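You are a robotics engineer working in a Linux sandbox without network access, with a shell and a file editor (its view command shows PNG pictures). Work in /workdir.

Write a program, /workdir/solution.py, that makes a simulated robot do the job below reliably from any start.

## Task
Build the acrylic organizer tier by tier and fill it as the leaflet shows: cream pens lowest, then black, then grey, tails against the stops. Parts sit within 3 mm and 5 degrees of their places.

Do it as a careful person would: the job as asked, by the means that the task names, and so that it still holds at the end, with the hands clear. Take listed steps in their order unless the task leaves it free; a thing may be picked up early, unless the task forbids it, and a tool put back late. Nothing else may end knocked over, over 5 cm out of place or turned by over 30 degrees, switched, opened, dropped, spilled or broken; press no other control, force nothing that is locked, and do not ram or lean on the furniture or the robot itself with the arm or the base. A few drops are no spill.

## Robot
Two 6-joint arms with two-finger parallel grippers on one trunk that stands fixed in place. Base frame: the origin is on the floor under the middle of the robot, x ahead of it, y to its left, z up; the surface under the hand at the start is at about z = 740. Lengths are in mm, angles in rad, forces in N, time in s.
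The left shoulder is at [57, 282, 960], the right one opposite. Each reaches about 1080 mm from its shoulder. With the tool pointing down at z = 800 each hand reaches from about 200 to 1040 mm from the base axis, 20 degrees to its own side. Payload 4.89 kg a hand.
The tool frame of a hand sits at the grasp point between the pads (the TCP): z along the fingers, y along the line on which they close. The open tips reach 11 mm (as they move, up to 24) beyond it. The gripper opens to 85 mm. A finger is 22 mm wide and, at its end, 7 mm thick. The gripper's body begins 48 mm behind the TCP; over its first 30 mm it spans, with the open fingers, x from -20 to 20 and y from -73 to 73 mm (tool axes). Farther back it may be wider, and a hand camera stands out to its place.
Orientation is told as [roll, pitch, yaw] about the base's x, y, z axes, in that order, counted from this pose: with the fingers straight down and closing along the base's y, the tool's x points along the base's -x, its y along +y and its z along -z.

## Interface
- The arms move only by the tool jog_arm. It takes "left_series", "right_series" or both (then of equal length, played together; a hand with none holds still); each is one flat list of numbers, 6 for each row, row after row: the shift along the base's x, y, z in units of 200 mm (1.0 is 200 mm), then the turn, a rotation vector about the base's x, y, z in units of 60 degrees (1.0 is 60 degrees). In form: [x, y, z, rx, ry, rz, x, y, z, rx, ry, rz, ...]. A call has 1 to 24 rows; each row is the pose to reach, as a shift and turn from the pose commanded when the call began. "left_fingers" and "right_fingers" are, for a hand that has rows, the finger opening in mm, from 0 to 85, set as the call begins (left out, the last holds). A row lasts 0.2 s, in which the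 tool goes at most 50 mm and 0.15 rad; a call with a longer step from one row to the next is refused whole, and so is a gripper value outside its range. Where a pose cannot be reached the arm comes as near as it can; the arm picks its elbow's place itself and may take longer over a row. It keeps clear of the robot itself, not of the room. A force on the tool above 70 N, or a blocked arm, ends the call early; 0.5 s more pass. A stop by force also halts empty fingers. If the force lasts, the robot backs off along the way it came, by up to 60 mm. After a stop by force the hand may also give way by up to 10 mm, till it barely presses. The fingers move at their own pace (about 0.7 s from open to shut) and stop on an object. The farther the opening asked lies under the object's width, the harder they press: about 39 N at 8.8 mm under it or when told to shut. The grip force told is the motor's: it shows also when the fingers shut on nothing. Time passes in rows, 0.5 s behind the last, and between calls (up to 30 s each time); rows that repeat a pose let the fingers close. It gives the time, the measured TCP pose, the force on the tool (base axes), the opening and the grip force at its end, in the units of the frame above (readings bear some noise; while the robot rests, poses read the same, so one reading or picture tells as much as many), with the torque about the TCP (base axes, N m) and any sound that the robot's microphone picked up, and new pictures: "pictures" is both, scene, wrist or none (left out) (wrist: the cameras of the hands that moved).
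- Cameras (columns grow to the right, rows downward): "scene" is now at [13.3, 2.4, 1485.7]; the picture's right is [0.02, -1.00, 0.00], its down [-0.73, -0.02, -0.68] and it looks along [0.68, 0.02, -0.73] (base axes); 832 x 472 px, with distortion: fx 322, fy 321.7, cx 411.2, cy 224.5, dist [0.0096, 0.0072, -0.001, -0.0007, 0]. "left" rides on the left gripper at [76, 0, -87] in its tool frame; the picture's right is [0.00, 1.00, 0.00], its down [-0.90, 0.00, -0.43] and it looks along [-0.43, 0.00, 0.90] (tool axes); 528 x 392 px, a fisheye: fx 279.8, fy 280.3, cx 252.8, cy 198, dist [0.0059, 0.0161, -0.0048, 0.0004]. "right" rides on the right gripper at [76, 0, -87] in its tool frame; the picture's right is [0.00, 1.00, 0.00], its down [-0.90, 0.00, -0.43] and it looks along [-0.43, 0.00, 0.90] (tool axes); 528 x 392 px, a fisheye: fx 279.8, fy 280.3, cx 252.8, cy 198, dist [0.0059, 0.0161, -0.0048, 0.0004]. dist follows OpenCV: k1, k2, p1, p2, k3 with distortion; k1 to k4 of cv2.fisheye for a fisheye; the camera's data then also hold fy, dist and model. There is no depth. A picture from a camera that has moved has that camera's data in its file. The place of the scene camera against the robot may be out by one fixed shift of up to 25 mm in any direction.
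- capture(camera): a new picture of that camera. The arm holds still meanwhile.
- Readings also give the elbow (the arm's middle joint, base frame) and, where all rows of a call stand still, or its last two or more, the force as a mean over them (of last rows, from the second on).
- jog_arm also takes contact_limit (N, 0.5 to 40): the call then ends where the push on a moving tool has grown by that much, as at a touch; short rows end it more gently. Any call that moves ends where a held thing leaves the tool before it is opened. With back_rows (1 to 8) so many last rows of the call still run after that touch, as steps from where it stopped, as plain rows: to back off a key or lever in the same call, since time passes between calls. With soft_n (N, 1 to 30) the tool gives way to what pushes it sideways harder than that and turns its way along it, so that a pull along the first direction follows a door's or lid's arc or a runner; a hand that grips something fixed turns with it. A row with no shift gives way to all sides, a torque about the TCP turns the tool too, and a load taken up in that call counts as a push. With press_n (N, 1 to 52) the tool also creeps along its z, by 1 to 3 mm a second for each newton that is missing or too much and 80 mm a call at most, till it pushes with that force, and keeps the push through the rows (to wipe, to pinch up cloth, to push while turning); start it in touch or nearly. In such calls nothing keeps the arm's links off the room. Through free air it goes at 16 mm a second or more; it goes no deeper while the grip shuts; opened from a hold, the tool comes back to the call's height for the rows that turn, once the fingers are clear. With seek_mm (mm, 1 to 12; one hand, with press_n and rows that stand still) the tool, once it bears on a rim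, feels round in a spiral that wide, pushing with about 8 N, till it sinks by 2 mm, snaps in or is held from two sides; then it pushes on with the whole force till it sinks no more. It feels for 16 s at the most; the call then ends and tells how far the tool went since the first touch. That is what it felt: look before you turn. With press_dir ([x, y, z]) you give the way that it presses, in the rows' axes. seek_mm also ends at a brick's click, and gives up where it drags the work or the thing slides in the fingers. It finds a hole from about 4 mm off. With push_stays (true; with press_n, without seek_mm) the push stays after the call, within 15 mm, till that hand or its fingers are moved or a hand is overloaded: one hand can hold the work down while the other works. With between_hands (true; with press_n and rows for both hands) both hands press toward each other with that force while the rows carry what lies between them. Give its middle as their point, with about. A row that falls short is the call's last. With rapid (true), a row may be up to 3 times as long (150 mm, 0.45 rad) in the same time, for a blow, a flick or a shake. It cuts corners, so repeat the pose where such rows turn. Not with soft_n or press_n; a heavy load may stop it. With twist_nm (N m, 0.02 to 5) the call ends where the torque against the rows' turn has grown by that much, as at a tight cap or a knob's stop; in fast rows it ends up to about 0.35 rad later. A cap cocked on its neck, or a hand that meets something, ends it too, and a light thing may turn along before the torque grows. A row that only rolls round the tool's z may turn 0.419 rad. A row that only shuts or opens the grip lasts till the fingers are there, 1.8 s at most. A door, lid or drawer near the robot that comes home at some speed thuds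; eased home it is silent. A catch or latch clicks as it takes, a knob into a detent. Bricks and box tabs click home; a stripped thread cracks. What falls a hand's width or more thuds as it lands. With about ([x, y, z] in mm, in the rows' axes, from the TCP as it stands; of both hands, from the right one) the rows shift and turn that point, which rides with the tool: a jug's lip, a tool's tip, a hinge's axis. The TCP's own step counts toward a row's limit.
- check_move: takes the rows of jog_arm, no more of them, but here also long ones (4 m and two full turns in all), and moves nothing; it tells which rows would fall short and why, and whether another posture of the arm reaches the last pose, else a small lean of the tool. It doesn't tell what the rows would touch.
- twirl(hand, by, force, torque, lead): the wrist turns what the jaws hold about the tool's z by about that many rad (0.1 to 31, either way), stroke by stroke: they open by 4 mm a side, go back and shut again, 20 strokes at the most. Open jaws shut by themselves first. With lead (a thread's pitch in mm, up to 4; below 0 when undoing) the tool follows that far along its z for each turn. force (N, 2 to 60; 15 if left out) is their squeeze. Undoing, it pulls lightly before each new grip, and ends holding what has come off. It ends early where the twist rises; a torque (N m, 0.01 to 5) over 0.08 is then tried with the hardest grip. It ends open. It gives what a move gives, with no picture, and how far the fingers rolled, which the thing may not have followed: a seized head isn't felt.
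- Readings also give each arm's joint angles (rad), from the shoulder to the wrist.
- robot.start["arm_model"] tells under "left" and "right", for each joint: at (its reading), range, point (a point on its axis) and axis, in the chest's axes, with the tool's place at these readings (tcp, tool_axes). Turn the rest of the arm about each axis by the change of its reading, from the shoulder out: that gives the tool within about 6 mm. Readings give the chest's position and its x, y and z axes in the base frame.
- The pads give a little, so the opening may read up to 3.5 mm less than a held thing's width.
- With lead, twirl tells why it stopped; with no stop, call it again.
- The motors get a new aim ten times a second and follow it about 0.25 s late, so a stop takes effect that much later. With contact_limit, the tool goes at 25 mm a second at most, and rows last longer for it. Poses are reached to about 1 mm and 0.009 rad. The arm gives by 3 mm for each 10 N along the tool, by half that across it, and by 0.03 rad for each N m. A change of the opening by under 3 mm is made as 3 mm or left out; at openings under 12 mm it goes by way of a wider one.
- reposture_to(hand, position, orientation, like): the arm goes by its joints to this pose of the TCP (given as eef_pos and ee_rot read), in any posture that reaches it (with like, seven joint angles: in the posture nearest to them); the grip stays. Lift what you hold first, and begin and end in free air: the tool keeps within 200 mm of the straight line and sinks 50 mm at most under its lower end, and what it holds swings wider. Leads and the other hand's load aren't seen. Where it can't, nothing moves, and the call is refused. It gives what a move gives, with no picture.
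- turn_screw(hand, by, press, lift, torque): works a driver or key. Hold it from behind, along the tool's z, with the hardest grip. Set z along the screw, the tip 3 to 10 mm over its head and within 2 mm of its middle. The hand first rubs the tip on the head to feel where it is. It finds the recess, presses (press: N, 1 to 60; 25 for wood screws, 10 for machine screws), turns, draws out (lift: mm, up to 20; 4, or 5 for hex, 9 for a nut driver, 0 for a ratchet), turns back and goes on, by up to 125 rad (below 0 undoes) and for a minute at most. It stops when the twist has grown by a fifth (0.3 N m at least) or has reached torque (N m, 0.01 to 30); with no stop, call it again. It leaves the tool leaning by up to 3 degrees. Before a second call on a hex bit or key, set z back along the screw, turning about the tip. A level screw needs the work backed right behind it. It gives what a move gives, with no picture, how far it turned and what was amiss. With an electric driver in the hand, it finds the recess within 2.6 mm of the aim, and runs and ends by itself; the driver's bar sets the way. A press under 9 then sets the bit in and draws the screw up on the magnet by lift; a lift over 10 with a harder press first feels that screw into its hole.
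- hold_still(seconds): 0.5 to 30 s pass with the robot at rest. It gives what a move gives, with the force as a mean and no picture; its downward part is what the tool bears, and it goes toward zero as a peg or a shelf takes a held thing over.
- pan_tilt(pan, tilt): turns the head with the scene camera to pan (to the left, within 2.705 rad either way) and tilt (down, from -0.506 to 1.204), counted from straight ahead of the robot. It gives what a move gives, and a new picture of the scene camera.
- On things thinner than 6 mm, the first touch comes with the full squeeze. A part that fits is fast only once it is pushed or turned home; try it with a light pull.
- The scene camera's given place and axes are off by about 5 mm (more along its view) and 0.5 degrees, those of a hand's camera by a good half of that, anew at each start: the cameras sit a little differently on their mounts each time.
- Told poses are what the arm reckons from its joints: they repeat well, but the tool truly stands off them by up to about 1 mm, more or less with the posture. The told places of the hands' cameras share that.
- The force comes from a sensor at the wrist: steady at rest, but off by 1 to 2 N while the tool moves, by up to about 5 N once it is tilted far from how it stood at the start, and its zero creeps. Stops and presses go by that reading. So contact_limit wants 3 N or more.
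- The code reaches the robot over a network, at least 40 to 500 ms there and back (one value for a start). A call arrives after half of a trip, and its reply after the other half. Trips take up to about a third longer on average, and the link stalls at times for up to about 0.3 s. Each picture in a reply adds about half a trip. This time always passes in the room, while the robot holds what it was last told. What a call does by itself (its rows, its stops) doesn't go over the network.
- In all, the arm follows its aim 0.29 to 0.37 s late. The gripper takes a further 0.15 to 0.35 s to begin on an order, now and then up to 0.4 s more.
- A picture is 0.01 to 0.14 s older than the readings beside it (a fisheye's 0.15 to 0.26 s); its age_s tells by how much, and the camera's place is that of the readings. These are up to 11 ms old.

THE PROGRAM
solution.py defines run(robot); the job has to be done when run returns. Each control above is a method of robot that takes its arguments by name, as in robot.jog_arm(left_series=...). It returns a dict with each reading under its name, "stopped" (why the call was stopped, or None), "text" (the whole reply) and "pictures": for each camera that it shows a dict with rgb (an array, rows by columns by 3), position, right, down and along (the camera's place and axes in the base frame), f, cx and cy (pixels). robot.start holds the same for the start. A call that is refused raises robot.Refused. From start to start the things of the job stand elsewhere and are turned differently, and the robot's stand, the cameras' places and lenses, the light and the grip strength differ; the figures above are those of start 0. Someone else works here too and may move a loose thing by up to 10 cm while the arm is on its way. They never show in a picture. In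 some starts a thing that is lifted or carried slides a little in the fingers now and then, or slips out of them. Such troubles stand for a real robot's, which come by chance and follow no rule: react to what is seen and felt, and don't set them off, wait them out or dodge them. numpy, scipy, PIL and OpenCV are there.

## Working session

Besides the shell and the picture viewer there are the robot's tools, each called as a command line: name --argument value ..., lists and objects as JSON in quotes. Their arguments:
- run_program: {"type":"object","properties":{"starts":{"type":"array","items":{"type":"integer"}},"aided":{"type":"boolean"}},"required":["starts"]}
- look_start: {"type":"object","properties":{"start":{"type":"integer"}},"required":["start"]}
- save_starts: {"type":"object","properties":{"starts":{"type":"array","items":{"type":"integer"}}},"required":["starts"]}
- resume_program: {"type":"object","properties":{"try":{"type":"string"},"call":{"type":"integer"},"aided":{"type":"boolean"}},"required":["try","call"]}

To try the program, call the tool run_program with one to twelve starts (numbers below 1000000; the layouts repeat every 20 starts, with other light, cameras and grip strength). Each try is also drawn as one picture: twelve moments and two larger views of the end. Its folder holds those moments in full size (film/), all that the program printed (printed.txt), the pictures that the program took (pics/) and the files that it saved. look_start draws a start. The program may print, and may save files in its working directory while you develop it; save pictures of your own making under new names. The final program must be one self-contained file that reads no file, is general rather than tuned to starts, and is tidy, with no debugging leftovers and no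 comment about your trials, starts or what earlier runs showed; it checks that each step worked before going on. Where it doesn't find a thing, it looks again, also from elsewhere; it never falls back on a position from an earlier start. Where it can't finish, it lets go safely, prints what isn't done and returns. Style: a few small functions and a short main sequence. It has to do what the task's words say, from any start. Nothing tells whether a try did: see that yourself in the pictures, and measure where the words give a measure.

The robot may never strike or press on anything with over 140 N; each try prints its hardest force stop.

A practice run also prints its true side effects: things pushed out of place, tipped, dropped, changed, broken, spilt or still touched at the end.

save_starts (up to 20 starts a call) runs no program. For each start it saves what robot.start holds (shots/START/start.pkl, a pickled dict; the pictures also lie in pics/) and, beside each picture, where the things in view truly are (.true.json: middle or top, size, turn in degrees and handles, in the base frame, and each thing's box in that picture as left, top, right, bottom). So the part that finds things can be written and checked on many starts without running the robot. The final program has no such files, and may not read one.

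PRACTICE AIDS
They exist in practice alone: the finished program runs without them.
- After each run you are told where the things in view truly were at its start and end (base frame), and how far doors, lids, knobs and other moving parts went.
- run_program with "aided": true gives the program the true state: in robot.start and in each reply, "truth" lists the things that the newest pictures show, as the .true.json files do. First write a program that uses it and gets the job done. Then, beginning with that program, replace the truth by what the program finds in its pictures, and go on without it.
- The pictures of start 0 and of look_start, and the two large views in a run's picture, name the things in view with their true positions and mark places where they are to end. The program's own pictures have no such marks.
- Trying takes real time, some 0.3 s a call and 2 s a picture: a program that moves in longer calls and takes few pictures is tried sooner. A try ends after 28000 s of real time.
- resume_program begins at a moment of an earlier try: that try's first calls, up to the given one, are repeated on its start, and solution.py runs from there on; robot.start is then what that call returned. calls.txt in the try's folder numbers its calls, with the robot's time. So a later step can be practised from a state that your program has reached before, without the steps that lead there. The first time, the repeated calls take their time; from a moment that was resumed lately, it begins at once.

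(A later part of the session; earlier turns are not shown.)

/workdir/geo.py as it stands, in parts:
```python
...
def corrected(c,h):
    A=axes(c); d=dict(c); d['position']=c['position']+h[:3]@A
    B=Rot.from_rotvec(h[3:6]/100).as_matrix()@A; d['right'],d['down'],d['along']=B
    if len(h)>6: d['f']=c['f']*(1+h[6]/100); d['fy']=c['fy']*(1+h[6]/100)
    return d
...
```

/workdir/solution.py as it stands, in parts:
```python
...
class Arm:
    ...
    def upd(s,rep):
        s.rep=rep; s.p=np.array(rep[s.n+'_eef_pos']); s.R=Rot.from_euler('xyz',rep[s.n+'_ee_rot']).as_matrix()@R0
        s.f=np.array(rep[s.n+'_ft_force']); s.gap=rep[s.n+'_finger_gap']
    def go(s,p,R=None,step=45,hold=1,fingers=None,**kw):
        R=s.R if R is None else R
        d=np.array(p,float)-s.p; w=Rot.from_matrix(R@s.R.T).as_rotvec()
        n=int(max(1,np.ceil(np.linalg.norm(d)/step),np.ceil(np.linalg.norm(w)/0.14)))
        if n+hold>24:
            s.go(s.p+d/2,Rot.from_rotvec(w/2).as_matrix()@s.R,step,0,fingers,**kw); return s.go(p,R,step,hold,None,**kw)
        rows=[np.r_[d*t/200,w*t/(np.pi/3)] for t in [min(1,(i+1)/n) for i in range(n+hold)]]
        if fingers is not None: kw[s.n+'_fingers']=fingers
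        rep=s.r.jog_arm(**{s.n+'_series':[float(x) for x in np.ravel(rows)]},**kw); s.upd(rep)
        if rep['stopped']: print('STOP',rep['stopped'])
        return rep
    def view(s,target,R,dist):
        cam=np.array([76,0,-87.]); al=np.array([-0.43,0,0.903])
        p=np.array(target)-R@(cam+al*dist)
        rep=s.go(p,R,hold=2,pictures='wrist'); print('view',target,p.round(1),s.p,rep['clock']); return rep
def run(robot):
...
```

View /workdir/v/a.png

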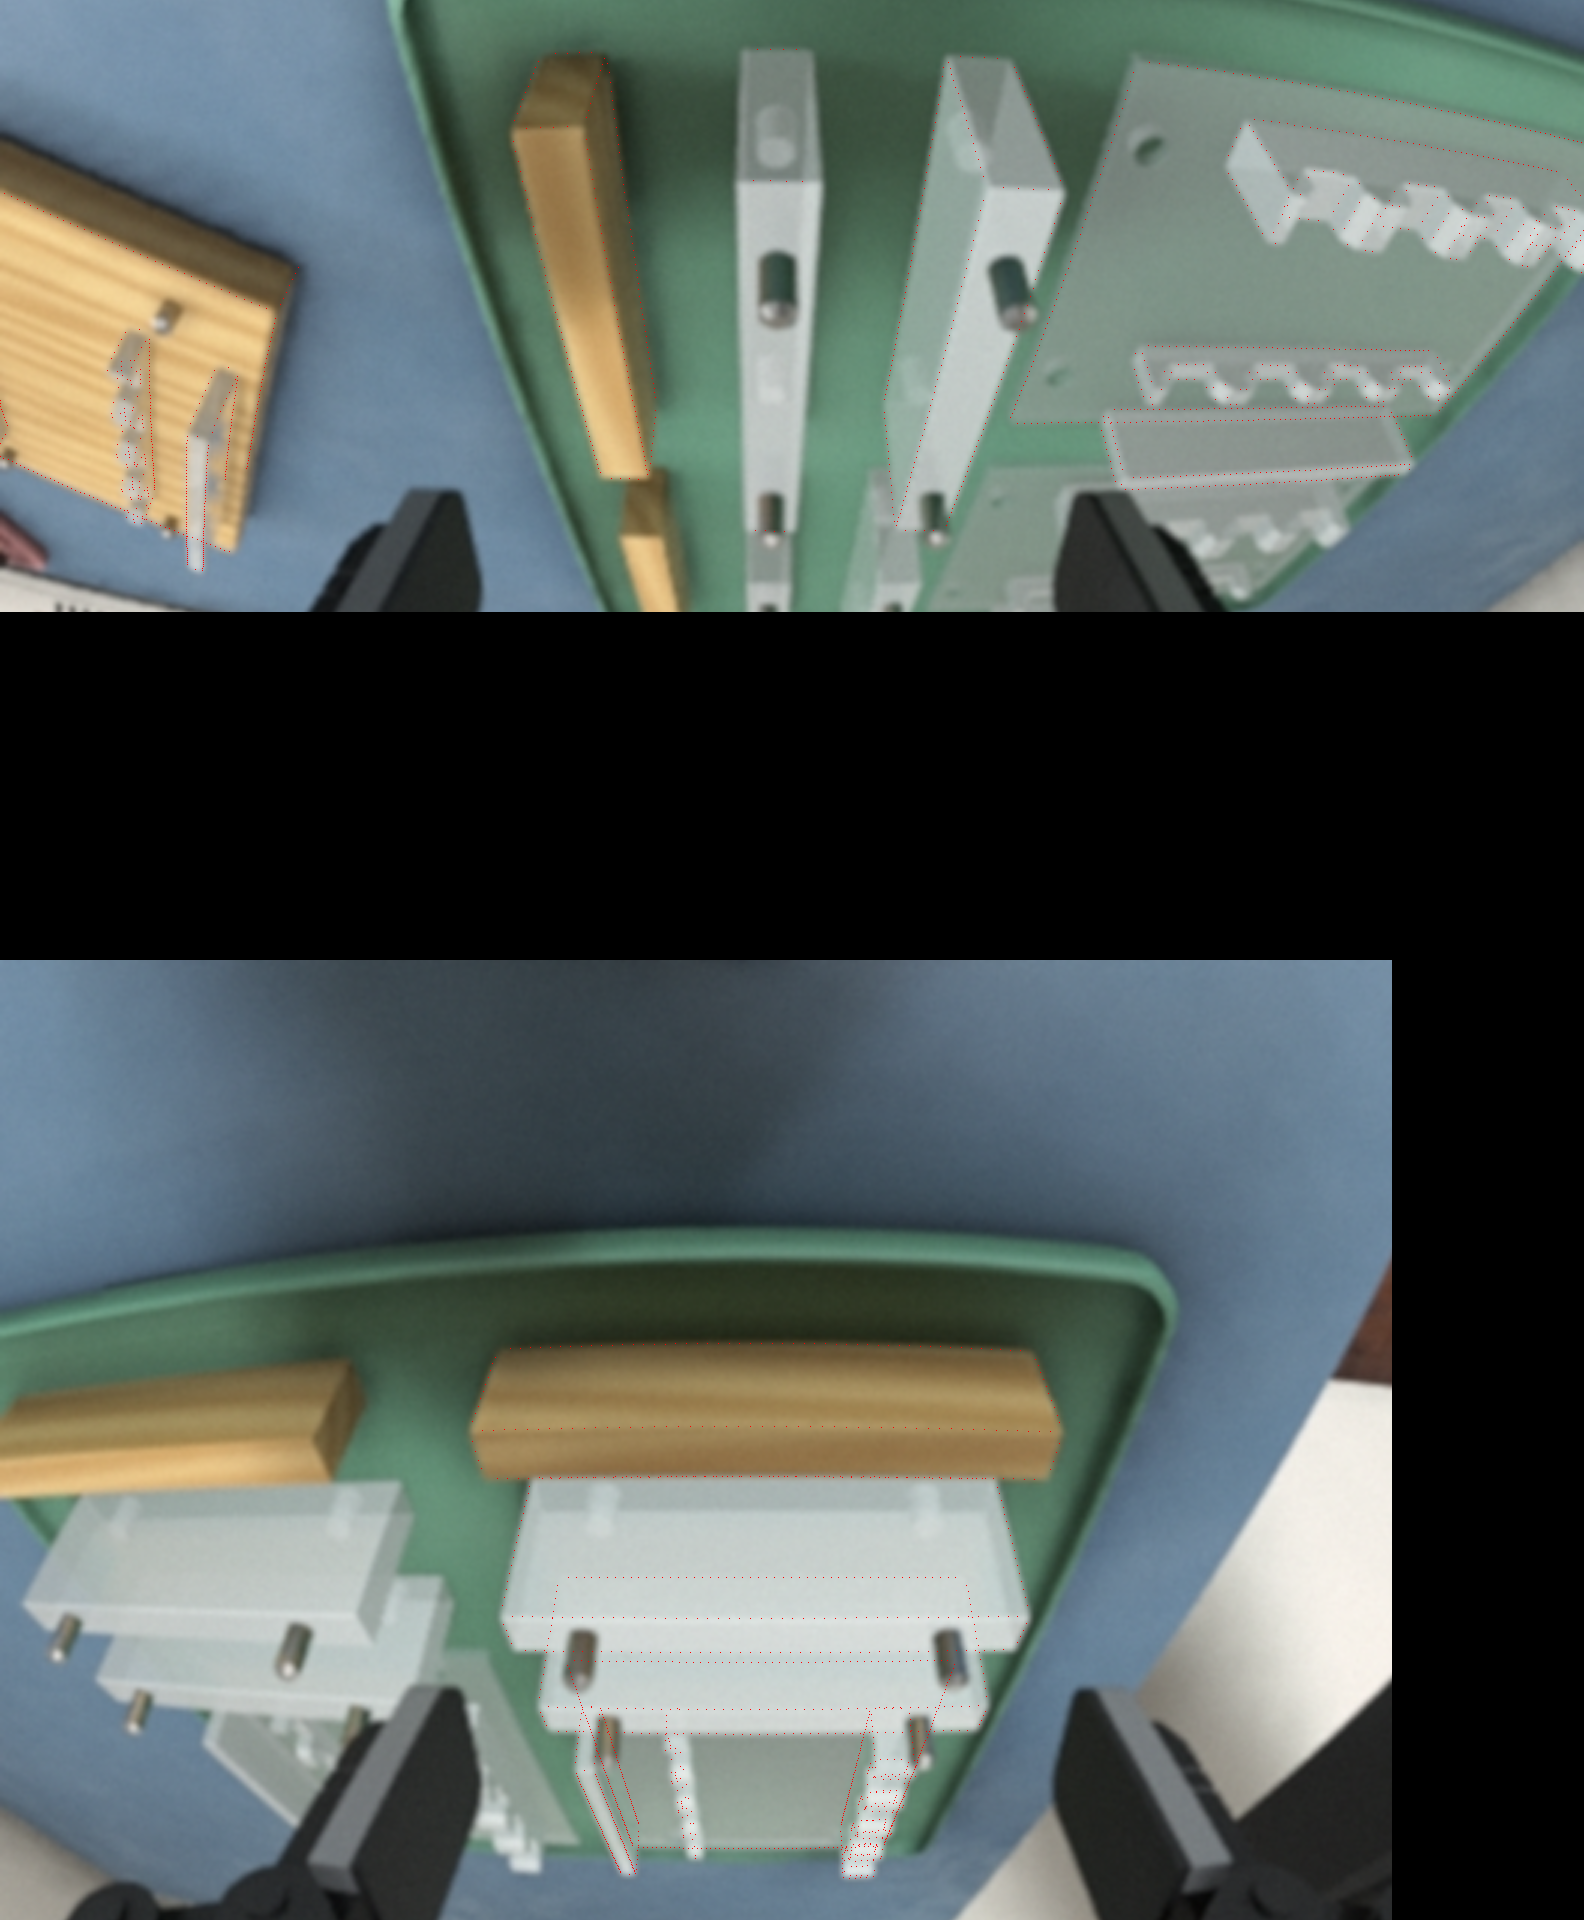

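```bash
cd /workdir; cat > proto.py <<'EOF'
import cv2
import numpy as np
from scipy.spatial.transform import Rotation

def pose(x=0., y=0., z=0., yaw=0., pitch=0., roll=0.):
    T = np.eye(4)
    T[:3, :3] = Rotation.from_euler('xyz', [roll, pitch, yaw], degrees=True).as_matrix()
    T[:3, 3] = x, y, z
    return T
def twist(v):
    T = np.eye(4); T[:3, :3] = Rotation.from_rotvec(v[3:]).as_matrix(); T[:3, 3] = v[:3]; return T
def untwist(T): return np.r_[T[:3, 3], Rotation.from_matrix(T[:3, :3]).as_rotvec()]
inv = np.linalg.inv
def apply(T, p): return p @ T[:3, :3].T + T[:3, 3]
def yaw_of(T): return np.degrees(np.arctan2(-T[0, 1], T[1, 1]))
def wrap(a): return (a + 180) % 360 - 180
def unit(v): return v / (np.linalg.norm(v, axis=-1, keepdims=True) + 1e-9)
def fmt(T): return np.round(np.r_[T[:3,3], Rotation.from_matrix(T[:3,:3]).as_euler('xyz',degrees=True)],2).tolist()
DOWN = pose(pitch=180)

def prism(outline, y0, y1):
    a = np.array([(x, y0, z) for x, z in outline], float); b = np.roll(a, -1, 0)
    n = unit(np.cross(b - a, [0, 1, 0])) * -1; d = np.array([0, y1 - y0, 0.]); ey = np.array([0, 1., 0])
    return [e for i in range(len(a)) for e in ((a[i], b[i], n[i], -ey), (a[i] + d, b[i] + d, n[i], ey), (a[i], a[i] + d, n[i], n[i - 1]))]
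def block(x, y0, y1, z0, z1): return prism([(-x, z0), (x, z0), (x, z1), (-x, z1)], y0, y1)
SLOTS = (-39, -13, 13, 39)
def comb(y0, y1, z, floor):
    notch = [(9.5, 8), (6.5, 5), (6.5, 0), (-6.5, 0), (-6.5, 5), (-9.5, 8)]
    top = [(c + dx, z + floor + dz) for c in SLOTS[::-1] for dx, dz in notch]
    return prism([(-52, z), (52, z), (52, z + floor + 8)] + top + [(-52, z + floor + 8)], y0, y1)
def combs(z): return comb(-46.1, -34.1, z, 15) + comb(22.9, 28.9, z, 5.9) + block(52, 50, 56, z, z + 21.9)
class Shape:
    def __init__(self, edges, rods=(), solids=()):
        rows = []
        for a, b, n1, n2, r in [(*e, 0) for e in edges] + [(np.array(a,float), np.array(b,float), np.zeros(3), np.zeros(3), s * r) for a, b, r in rods for s in (-1, 1)]:
            L = np.linalg.norm(b - a); d = (b - a) / L
            if L > 4:
                for t in np.linspace(1.5, L - 1.5, max(2, int(L / 2.5))): rows.append(np.r_[a + d * t, d, n1, n2, r])
        self.rows = np.array(rows); self.solids = list(solids)
    def outline(self, eye):
        p, d, n1, n2 = (self.rows[:, i:i + 3] for i in (0, 3, 6, 9)); r = self.rows[:, 12]
        v = unit(eye - p); c1, c2 = (v * n1).sum(1), (v * n2).sum(1)
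        seen = (np.maximum(c1, c2) > .1) & ((np.minimum(abs(c1), abs(c2)) > .06)) | (r != 0)
        return (p + unit(np.cross(d, v)) * r[:, None])[seen], d[seen]
def pins(xs, z0, z1): return [((x, y, z0), (x, y, z1), 3) for x in xs for y in (-36, 36)]
def deck_solids(z): return [((-52,-46,z),(52,-34,z+15)),((-52,23,z),(52,29,z+6)),((-52,50,z),(52,56,z+22))]
BOARD, RH, PL = 17.3, 37.5, 3.
BASE = Shape([e for e in block(83.6, -62.9, 62.9, 0, BOARD) if min(e[0][2],e[1][2])>1] + combs(BOARD), pins((-70, 70), BOARD + 1, BOARD + 8), deck_solids(BOARD))
REST = Shape([e for e in block(79, -56, 56, 0, PL) if min(e[0][2],e[1][2])>1] + combs(PL), (), deck_solids(PL))
RISER = Shape(block(6, -52, 52, 0, RH), pins((0,), RH + 1, RH + 11), [((-6,-52,0),(6,52,RH))])
RAIL = Shape(block(6, -52, 52, 0, 23.5), (), [((-6,-52,0),(6,52,23.5))])
PEN = Shape([], [((0, -68, 0), (0, 68, 0), 5.8)], [((-5,-69,-5),(5,69,5))])
ends=[]
for s in (-1,1):
    for a in np.radians(np.arange(-50,51,12.5)):
        for up in (1,-1):
            n=np.array([np.sin(a),0,up*np.cos(a)])
            ends.append(np.r_[n*5.4+[0,s*68.7,0],np.cross(n,[0,1,0]),n,0,s,0,0])
PEN.rows=np.vstack([PEN.rows,ends])

class View:
    def __init__(self, pic, hand):
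        self.pic, self.hand, self.tool, self.gap = pic, hand, hand.at.copy(), hand.gap
        self.told = np.eye(4); self.told[:3] = np.c_[pic['right'], pic['down'], pic['along'], pic['position']]
        self.image = cv2.GaussianBlur(pic['rgb'].astype(np.float32), (0, 0), .6)
    @property
    def camera(self): return self.told @ self.hand.mount
    def pixels(self, q):
        r = np.hypot(q[..., 0], q[..., 1]) + 1e-9; t = np.arctan2(r, q[..., 2])
        s = t * np.polyval([*self.pic['dist'][::-1], 1], t * t) / r
        return q[..., :2] * s[..., None] * [self.pic['f'], self.pic['fy']] + [self.pic['cx'], self.pic['cy']]
    def gripper(self):
        g = self.gap / 2; tip = reach(self.gap)
        return [(self.tool, b) for s in (1, -1) for b in (np.sort([(-13, s * (g - 1), tip - 40), (13, s * (g + 12), tip + 1.5)], 0), np.sort([(-20, s * g, -60), (20, s * (g + 35), tip - 36)], 0))] + [(self.tool, ((-40, -45, -120), (40, 45, -48)))]
def reach(gap): return 24.4 - 57.15 + np.sqrt(57.15 ** 2 - (gap / 2 - 5) ** 2)
def hidden(eye, points, solids):
    out = np.zeros(len(points), bool)
    for T, (lo, hi) in solids:
        Ti = inv(T); o = apply(Ti, eye); d = apply(Ti, points) - o + 1e-9
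        a, b = (np.add(lo, .4) - o) / d, (np.subtract(hi, .4) - o) / d
        near, far = np.minimum(a, b).max(1), np.maximum(a, b).min(1)
        out |= (near < far) & (near < .99) & (far > 0)
    return out
def matches(view, shape, T, span, others):
    C = inv(view.camera) @ T
    p, d = shape.outline(inv(C)[:3, 3])
    uv = view.pixels(apply(C, p))
    keep = ~hidden(view.camera[:3, 3], apply(T, p), view.gripper() + others + [(T, b) for b in shape.solids]) & (uv > 4).all(1) & (uv < np.array(view.image.shape[1::-1]) - 5).all(1)
    p, d, uv = p[keep], d[keep], uv[keep]
    if len(p) == 0: return p, uv, uv, np.zeros(0)
    t = unit(view.pixels(apply(C, p + d * .5)) - uv); n = t[:, ::-1] * [1, -1]
    s = np.arange(-span - 1, span + 1.01, .25)
    g = (uv[:, None, None] + s[:, None, None] * n[:, None, None] + np.array([-1, 0, 1])[:, None] * t[:, None, None]).astype(np.float32).reshape(len(p), -1, 2)
    v = cv2.remap(view.image, g, None, cv2.INTER_CUBIC).reshape(len(p), len(s), 3, 3).mean(2)
    gr = np.linalg.norm(v[:, 4:] - v[:, :-4], axis=2); s = s[3:-3]
    a, b, c = gr[:, :-2], gr[:, 1:-1], gr[:, 2:]
    i = np.arange(len(p)), (np.sqrt(b) * (b > a) * (b >= c) * np.exp(-.5 * (s / span) ** 2)).argmax(1)
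    off = s[i[1]] + .125 * np.clip((a - c)[i] / np.minimum((a - 2 * b + c)[i], -1e-6), -1, 1)
    return p, uv + n * off[:, None], n, b[i] * (b[i] > a[i]) * (b[i] >= c[i])
def fit(views, parts, T0, sigma, others=(), spans=(5, 3, 2, 1.5), calibrate=False):
    T = T0.copy(); w0 = 1 / np.r_[sigma[:3], np.radians(sigma[3:]), 5, 5, 5, .01, .01, .01] ** 2
    n = 12 if calibrate else 6
    for span in spans:
        found = [(v, L, *matches(v, s, T @ L, span, list(others) + [(T @ M, b) for s2, M in parts if M is not L for b in s2.solids])) for v in views for s, L in parts]
        for _ in range(3):
            H = np.diag(w0); rhs = -w0 * np.r_[untwist(inv(T0) @ T), untwist(views[0].hand.mount)]; good = []
            for v, L, p, uv, nrm, strength in found:
                p = apply(L, p); C = inv(v.camera) @ T; q = apply(C, p); at = v.pixels(q)
                g = np.stack([((v.pixels(q + e * .01) - at) * nrm).sum(1) * 100 for e in np.eye(3)], 1)
                r = ((uv - at) * nrm).sum(1); go = g @ C[:3, :3]
                J = np.c_[go, np.cross(p, go), -g, -np.cross(q, g)]
                w = strength ** 2 / (strength ** 2 + 36) / (1 + (r / max(.4, span / 4)) ** 2) ** 2
                H = H + (J.T * w) @ J; rhs = rhs + J.T @ (w * r); good.append((abs(r) < .8) & (strength > 3))
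            x = np.linalg.solve(H[:n, :n], rhs[:n]); T = T @ twist(x[:6])
            if calibrate: views[0].hand.mount = views[0].hand.mount @ twist(x[6:])
    good = np.concatenate(good)
    return T, (round(float(good.mean()), 2) if len(good) else 0, len(good))

class Hand:
    def __init__(self, robot, side):
        self.robot, self.side, self.mount = robot, side, np.eye(4)
        self.axis = np.array(robot.start['arm_model'][side]['point'][0][:2]); self.read(robot.start)
    def read(self, reply):
        self.reply = reply
        r, p, y = np.degrees(reply[self.side + '_ee_rot'])
        self.at = pose(*reply[self.side + '_eef_pos'], y, p, r) @ DOWN
        self.gap = reply[self.side + '_finger_gap']; self.force = reply[self.side + '_ft_force']
    def heading(self, T):
        d = T[:2, 3] - self.axis
        return np.degrees(np.arctan2(d[1], d[0]) + np.sign(self.axis[1]) * np.arcsin(134 / np.hypot(*d)))
    def wrist(self, T): return wrap(yaw_of(T) - self.heading(T))
    def move(self, goal, step=35, hold=0, fingers=None, **options):
        A = self.at; y0, y1 = (self.wrist(T) + self.heading(T) for T in (A, goal))
        t0, t1 = (untwist(pose(yaw=-y) @ T @ inv(DOWN))[3:] for y, T in ((y0, A), (y1, goal)))
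        d = goal[:3, 3] - A[:3, 3]
        n = int(max(1, np.ceil(np.linalg.norm(d) / step), np.ceil((np.radians(abs(y1 - y0)) + np.linalg.norm(t1 - t0)) / .135)))
        path = [pose(*(A[:3, 3] + d * k), y0 + (y1 - y0) * k) @ twist(np.r_[0, 0, 0, t0 + (t1 - t0) * k]) @ DOWN for k in np.arange(1, n + 1) / n] + [goal] * hold
        if fingers is not None: options[self.side + '_fingers'] = float(fingers)
        for i in range(0, len(path), 22):
            rows = [np.r_[(T[:3, 3] - A[:3, 3]) / 200, untwist(T @ inv(A))[3:] * 3 / np.pi] for T in path[i:i + 22]]
            self.read(self.robot.jog_arm(**{self.side + '_series': np.ravel(rows).tolist()}, **options))
            if self.reply['stopped']:
                print('   stopped:', self.reply['stopped']); return False
            A = path[min(i + 21, len(path) - 1)]
        return True
    def grip(self, gap, hold=0): return self.move(self.at, fingers=gap, hold=hold)
    def look(self):
        reply = self.robot.capture(camera=self.side)
        if self.side + '_eef_pos' in reply: self.read(reply)
        return View(reply['pictures'][self.side], self)
EOF
cat > t1.py <<'EOF'

import time
I=np.eye(4)
FLAT=[20,20,2,.3,.3,10]
def calib(h,B):
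    views=[]
    x,y=B[:2,3]
    for dx,dy,dz,yaw,pitch in ((0,0,120,0,0),(0,0,120,-100,0),(0,0,120,100,0),(40,0,110,0,25),(0,50,150,0,0),(0,-50,150,0,0)):
        h.move(pose(x+dx,y+dy,757+dz,yaw,pitch)@DOWN,hold=1); v=h.look(); views.append(v)
        print('told mount',fmt(inv(v.tool)@v.told), fmt(v.tool))
    t=time.time()
    B,q=fit(views,[(BASE,I)],B,[20,20,.01,.01,.01,10],spans=(10,8,6,4,3,2,1.5,1.5),calibrate=True)
    print('calib',fmt(B),q,fmt(h.mount),time.time()-t)
    for v in views:
        T,q=fit([v],[(BASE,I)],B,FLAT); print('  ',fmt(inv(B)@T),q)
    return B
def up(T,dz): return pose(z=dz)@T
def do(h,shape,P,grasp,opening,slot,stack,B,name):
    G=min([grasp,grasp@pose(yaw=180)],key=lambda G:abs(h.wrist(P@G)))
    h.move(pose(*h.at[:2,3],950,yaw_of(h.at))@DOWN)
    h.move(pose(*P[:2,3],950,yaw_of(P@G))@DOWN)
    h.move(up(P@G,60),hold=1,fingers=opening); v=h.look()
    P2,q=fit([v],[(shape,I)],P,[5,5,1,.3,.3,3] if shape is not PEN else [5,5,1,.3,.01,3]); print(name,'seen',fmt(P2),q); P=P2
    h.move(up(P@G,25)); h.move(P@G,step=5,hold=1,contact_limit=6); print(' at',fmt(inv(P@G)@h.at),h.force)
    h.grip(0); print(' gap',h.gap,h.force,h.reply[h.side+'_finger_force'])
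    held=inv(h.at)@P
    h.move(up(h.at,30),step=10,hold=1); v=h.look()
    T,q=fit([v],[(shape,I)],h.at@held,[3,3,3,3,3 if shape is not PEN else .01,3]); print(' inhand',fmt(inv(h.at@held)@T),q,h.gap,h.force)
    held=inv(h.at)@T
    h.move(up(h.at,950-h.at[2,3]))
    if shape in (RISER,RAIL): slot=min([slot,slot@pose(yaw=180)],key=lambda S:abs(h.wrist(B@S@inv(held))))
    goal=B@slot@inv(held)
    h.move(up(goal,950-goal[2,3])); h.move(up(goal,22),hold=1); v=h.look()
    T,q=fit([v],[(shape,I)],h.at@held,[3,3,3,3,3 if shape is not PEN else .01,3]); print(' inhand',fmt(inv(h.at@held)@T),q,h.gap)
    B2,q=fit([v],stack,B,FLAT,[(T,b) for b in shape.solids]); print(' base',fmt(inv(B)@B2),q)
    goal=B2@slot@inv(inv(h.at)@T)
    h.move(up(goal,15),hold=1); print(' at',fmt(inv(up(goal,15))@h.at),h.force)
    h.move(up(goal,15),hold=1); print(' at',fmt(inv(up(goal,15))@h.at),h.force)
    h.move(up(goal,0.5 if shape is PEN else -1),step=2,hold=1,contact_limit=6); print(' down',fmt(inv(goal)@h.at),h.force,h.reply[h.side+'_ft_torque'], [l for l in h.reply['text'].split('\n') if 'sound' in l or 'hear' in l])
    v=h.look()
    h.grip(19 if shape is not REST else 81,2)
    h.move(up(h.at,60),step=15,hold=1); v=h.look()
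    B3,q=fit([v],stack,B2,FLAT,[(B2@slot,b) for b in shape.solids]); T,q2=fit([v],[(shape,I)],B3@slot,[3,3,3,3,3 if shape is not PEN else .01,3]); print(' placed',fmt(inv(B3@slot)@T),q2,'base',fmt(inv(B2)@B3),q)
    stack.append((shape,slot)); return B3
def park(h):
    h.move(up(h.at,1000-h.at[2,3])); h.move(pose(480,np.sign(h.axis[1])*420,1000)@DOWN)
def run(robot):
    L,R=Hand(robot,'left'),Hand(robot,'right')
    tr=robot.start['truth']
    def get(n): return [pose(*t['centre'][:2],t['foot_top_z'][0],t['yaw']) for t in tr if t['name']==n]
    B=get('organizer base')[0]; risers=get('acrylic riser'); rests=get('acrylic pen rest')
    rails=[r@pose(180) for r in rests]
    c=get('calligraphy pen')[0]@pose(z=6,yaw=180)
    def pen(row,col,flip): return c@pose((col-2)*28,row*156,0,180*flip)
    pens=[[pen(0,1,0),pen(0,3,0),pen(1,0,1),pen(1,5,0)],[pen(0,0,0),pen(0,4,1),pen(1,2,0),pen(1,4,0)],[pen(0,2,0),pen(0,5,0),pen(1,1,0),pen(1,3,1)]]
    park(R); B=calib(L,B); park(L); B=calib(R,B)
    stack=[(BASE,I)]
    for tier in range(3):
        z=BOARD+tier*(RH+PL)
        for P,x in zip(pens[tier],SLOTS):
            slot=pose(x,29,z+5.9,roll=-8.2)@pose(0,-49.6,5.8)
            B=do(R,PEN,P,pose(0,8,24.4-7,90)@DOWN,22,slot,stack,B,'pen')
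        park(R)
        for x in (-70,70):
            if tier<2: B=do(L,RISER,risers.pop(),pose(0,0,RH-18+24.4,90)@DOWN,24,pose(x,0,z),stack,B,'riser')
            else: B=do(L,RAIL,rails.pop(),pose(0,0,6+24.4,90)@DOWN,24,pose(x,0,z),stack,B,'rail')
        if tier==0: B=do(L,REST,rests.pop(),pose(0,-8.6,PL+2+14.3)@DOWN,83,pose(0,0,z+RH),stack,B,'rest')
        if tier==1: B=do(L,REST,rests.pop(),pose(0,-8.6,PL+2+14.3)@DOWN,83,pose(0,0,z+RH),stack,B,'rest')
        park(L)
EOF
cat proto.py t1.py > solution.py; python3 -c "
from proto import *
print(DOWN.round(2)); print(prism([(-1,0),(1,0),(1,1),(-1,1)],0,1)[:3]); print(len(BASE.rows))
c=pose(406,-297,750,89)@pose(z=6,yaw=180); print(fmt(c@pose(-28,156,0)))
"
```

```text
[[-1.  0.  0.  0.]
 [ 0.  1.  0.  0.]
 [-0.  0. -1.  0.]
 [ 0.  0.  0.  1.]]
[(array([-1.,  0.,  0.]), array([1., 0., 0.]), array([-0., -0., -1.]), array([-0., -1., -0.])), (array([-1.,  1.,  0.]), array([1., 1., 0.]), array([-0., -0., -1.]), array([0., 1., 0.])), (array([-1.,  0.,  0.]), array([-1.,  1.,  0.]), array([-0., -0., -1.]), array([-1.,  0., -0.]))]
1072
[562.46, -271.73, 756.0, 0.0, 0.0, -91.0]
```

```bash
cd /workdir; sed -i 's/pose(0,-49.6,5.8)/pose(0,-50.3,5.8)/' t1.py; cat proto.py t1.py > solution.py
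```

```text
(no output)
```

run_program --starts '[4]' --aided true

```text
start 4: the program ran to its end; ended at 792 s after 448 calls; force stops 0; side effects: none; picture: runs/004_start4/film.png
truly, at the start (base frame, mm): organizer base middle [463.0, -33.0, 760.0], turned -34.0 degrees; sign pen middle [405.0, -325.0, 756.0], turned 89.0 degrees; sign pen middle [562.0, -243.0, 756.0], turned -91.0 degrees; sign pen middle [561.0, -383.0, 756.0], turned 89.0 degrees; sign pen middle [406.0, -269.0, 756.0], turned 89.0 degrees; acrylic riser middle [427.0, 217.0, 769.0], turned -90.0 degrees; acrylic riser middle [563.0, 217.0, 769.0], turned -90.0 degrees; acrylic pen rest middle [427.0, 325.0, 757.0], turned -90.0 degrees; technical pen middle [406.0, -241.0, 756.0], turned 89.0 degrees; technical pen middle [562.0, -299.0, 756.0], turned 89.0 degrees; technical pen middle [405.0, -353.0, 756.0], turned -91.0 degrees; technical pen middle [561.0, -355.0, 756.0], turned 89.0 degrees; acrylic riser middle [427.0, 181.0, 769.0], turned -90.0 degrees; acrylic riser middle [563.0, 181.0, 769.0], turned -90.0 degrees; acrylic pen rest middle [563.0, 325.0, 757.0], turned -90.0 degrees; calligraphy pen middle [406.0, -297.0, 756.0], turned 89.0 degrees
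truly, at the end (base frame, mm): organizer base middle [461.0, -32.0, 760.0], turned -34.0 degrees; sign pen middle [439.0, -40.0, 776.0], turned 146.0 degrees; sign pen middle [460.0, -56.0, 777.0], turned 148.0 degrees; sign pen middle [483.0, -68.0, 776.0], turned 146.0 degrees; sign pen middle [419.0, -25.0, 776.0], turned 146.0 degrees; acrylic riser middle [519.0, -70.0, 825.0], turned 146.0 degrees; acrylic riser middle [403.0, 9.0, 825.0], turned 146.0 degrees; acrylic pen rest middle [461.0, -30.0, 851.0], turned -34.0 degrees; technical pen middle [418.0, -24.0, 818.0], turned 143.0 degrees; technical pen middle [459.0, -55.0, 819.0], turned 149.0 degrees; technical pen middle [438.0, -40.0, 819.0], turned 147.0 degrees; technical pen middle [483.0, -68.0, 818.0], turned 138.0 degrees; acrylic riser middle [519.0, -70.0, 783.0], turned 146.0 degrees; acrylic riser middle [403.0, 8.0, 783.0], turned 146.0 degrees; acrylic pen rest middle [461.0, -31.0, 809.0], turned -34.0 degrees; calligraphy pen middle [418.0, -23.0, 860.0], turned 146.0 degrees
, 0.16, 0.42] [-0.5, 0.4, 0.0]
 at [-0.21, 0.46, -0.57, -0.27, -0.07, -0.09] [-0.8, 0.1, -0.5]
 down [0.38, -0.59, -1.18, -0.27, -0.13, -0.09] [-0.6, -0.3, 2.8] [0.05, -0.08, 0.05] []
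 placed [0.02, 0.0, -0.48, 0.59, 0.0, -0.07] (1.0, 106) base [0.03, -0.34, -0.16, -0.18, -0.03, 0.07] (0.67, 1353)
pen seen [561.08, -325.61, 755.95, 0.01, 0.0, 88.86] (0.7, 113)
 at [-1.12, -0.13, -0.15, -0.0, 0.28, 0.35] [-0.3, -0.1, 0.3]
 gap 12.0 [-0.4, -0.5, 0.7] 42.6
 inhand [0.79, 1.02, 1.04, 1.15, -0.0, 0.21] (0.77, 69) 12.0 [-0.5, -0.1, -0.6]
 inhand [-1.5, 0.05, 0.1, -0.0, -0.0, -0.36] (0.74, 69) 12.0
 base [0.34, 0.57, 0.4, 0.46, 0.16, 0.02] (0.65, 1763)
 at [0.18, -0.26, -0.12, -0.28, -0.18, 0.32] [-0.5, 0.0, 0.1]
 at [0.14, -0.12, -0.22, 0.3, -0.12, -0.3] [-0.8, -0.3, 0.2]
 down [-0.22, 0.22, -1.57, -0.03, 0.28, -0.19] [-1.0, -0.7, 2.4] [0.09, -0.08, 0.03] []
 placed [0.79, -0.38, 0.85, 1.01, 0.0, -0.09] (0.98, 112) base [0.09, 0.54, -0.57, 0.3, -0.56, -0.01] (0.66, 1646)
rail seen [563.03, 145.0, 744.2, 0.02, 0.0, -90.07] (1.0, 12)
 at [0.01, 0.1, 0.2, -0.4, 0.02, -0.07] [0.7, 0.3, 0.3]
 gap 12.0 [0.3, 0.5, 0.2] 43.2
 inhand [-0.43, 0.16, 0.08, 0.01, -0.26, 0.11] (1.0, 33) 12.0 [0.1, 0.3, -0.4]
 inhand [-0.45, -1.09, -0.15, 0.01, -0.17, 0.1] (1.0, 33) 12.0
 base [1.0, 0.11, -0.35, -0.17, 0.39, -0.14] (0.65, 1260)
 at [0.31, 0.7, 0.15, -0.05, -0.04, 0.14] [0.1, 0.3, 0.3]
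 at [-0.31, -0.21, 0.24, -0.11, -0.03, -0.38] [0.1, -0.1, 0.0]
   stopped: stopped in row 9 (left hand): the force on the tool changed by as much as was asked; the commanded pose now lies on the row's line, as far along as the tool got
 down [0.29, -0.34, -1.97, -0.05, 0.07, 0.14] [0.5, -0.2, 1.4] [0.03, 0.0, 0.02] []
 placed [0.06, 0.07, 1.25, -0.08, 0.0, 0.08] (1.0, 17) base [-0.24, 0.11, 0.06, 0.09, 0.1, -0.02] (0.63, 1493)
rail seen [427.29, 145.01, 744.09, 0.02, 0.0, -89.86] (1.0, 12)
 at [-0.02, 0.19, 0.09, 0.11, -0.09, -0.37] [-0.6, 0.2, 0.6]
 gap 12.0 [-0.4, 0.1, 0.6] 42.8
 inhand [-0.31, -0.06, 0.08, -0.07, -0.95, 0.33] (1.0, 33) 12.0 [0.5, 0.1, -0.6]
 inhand [-0.27, -0.72, -0.11, -0.49, 0.87, -0.29] (0.94, 33) 12.0
 base [-0.01, 1.02, 1.69, 0.24, 0.03, -0.12] (0.55, 1280)
 at [-0.31, 0.49, 0.03, -0.25, 0.26, 0.23] [-0.3, 0.2, 0.3]
 at [-0.02, -0.67, -0.08, 0.15, -0.03, -0.23] [0.3, -0.3, -0.1]
 down [-0.12, 0.6, 0.33, 0.15, 0.14, -0.23] [-0.1, 0.5, 2.5] [0.01, 0.0, 0.0] []
 placed [-0.0, 0.1, -0.39, 0.68, 0.02, -0.08] (1.0, 12) base [-0.47, -0.69, -0.27, -0.19, 0.26, 0.07] (0.61, 1544)
```

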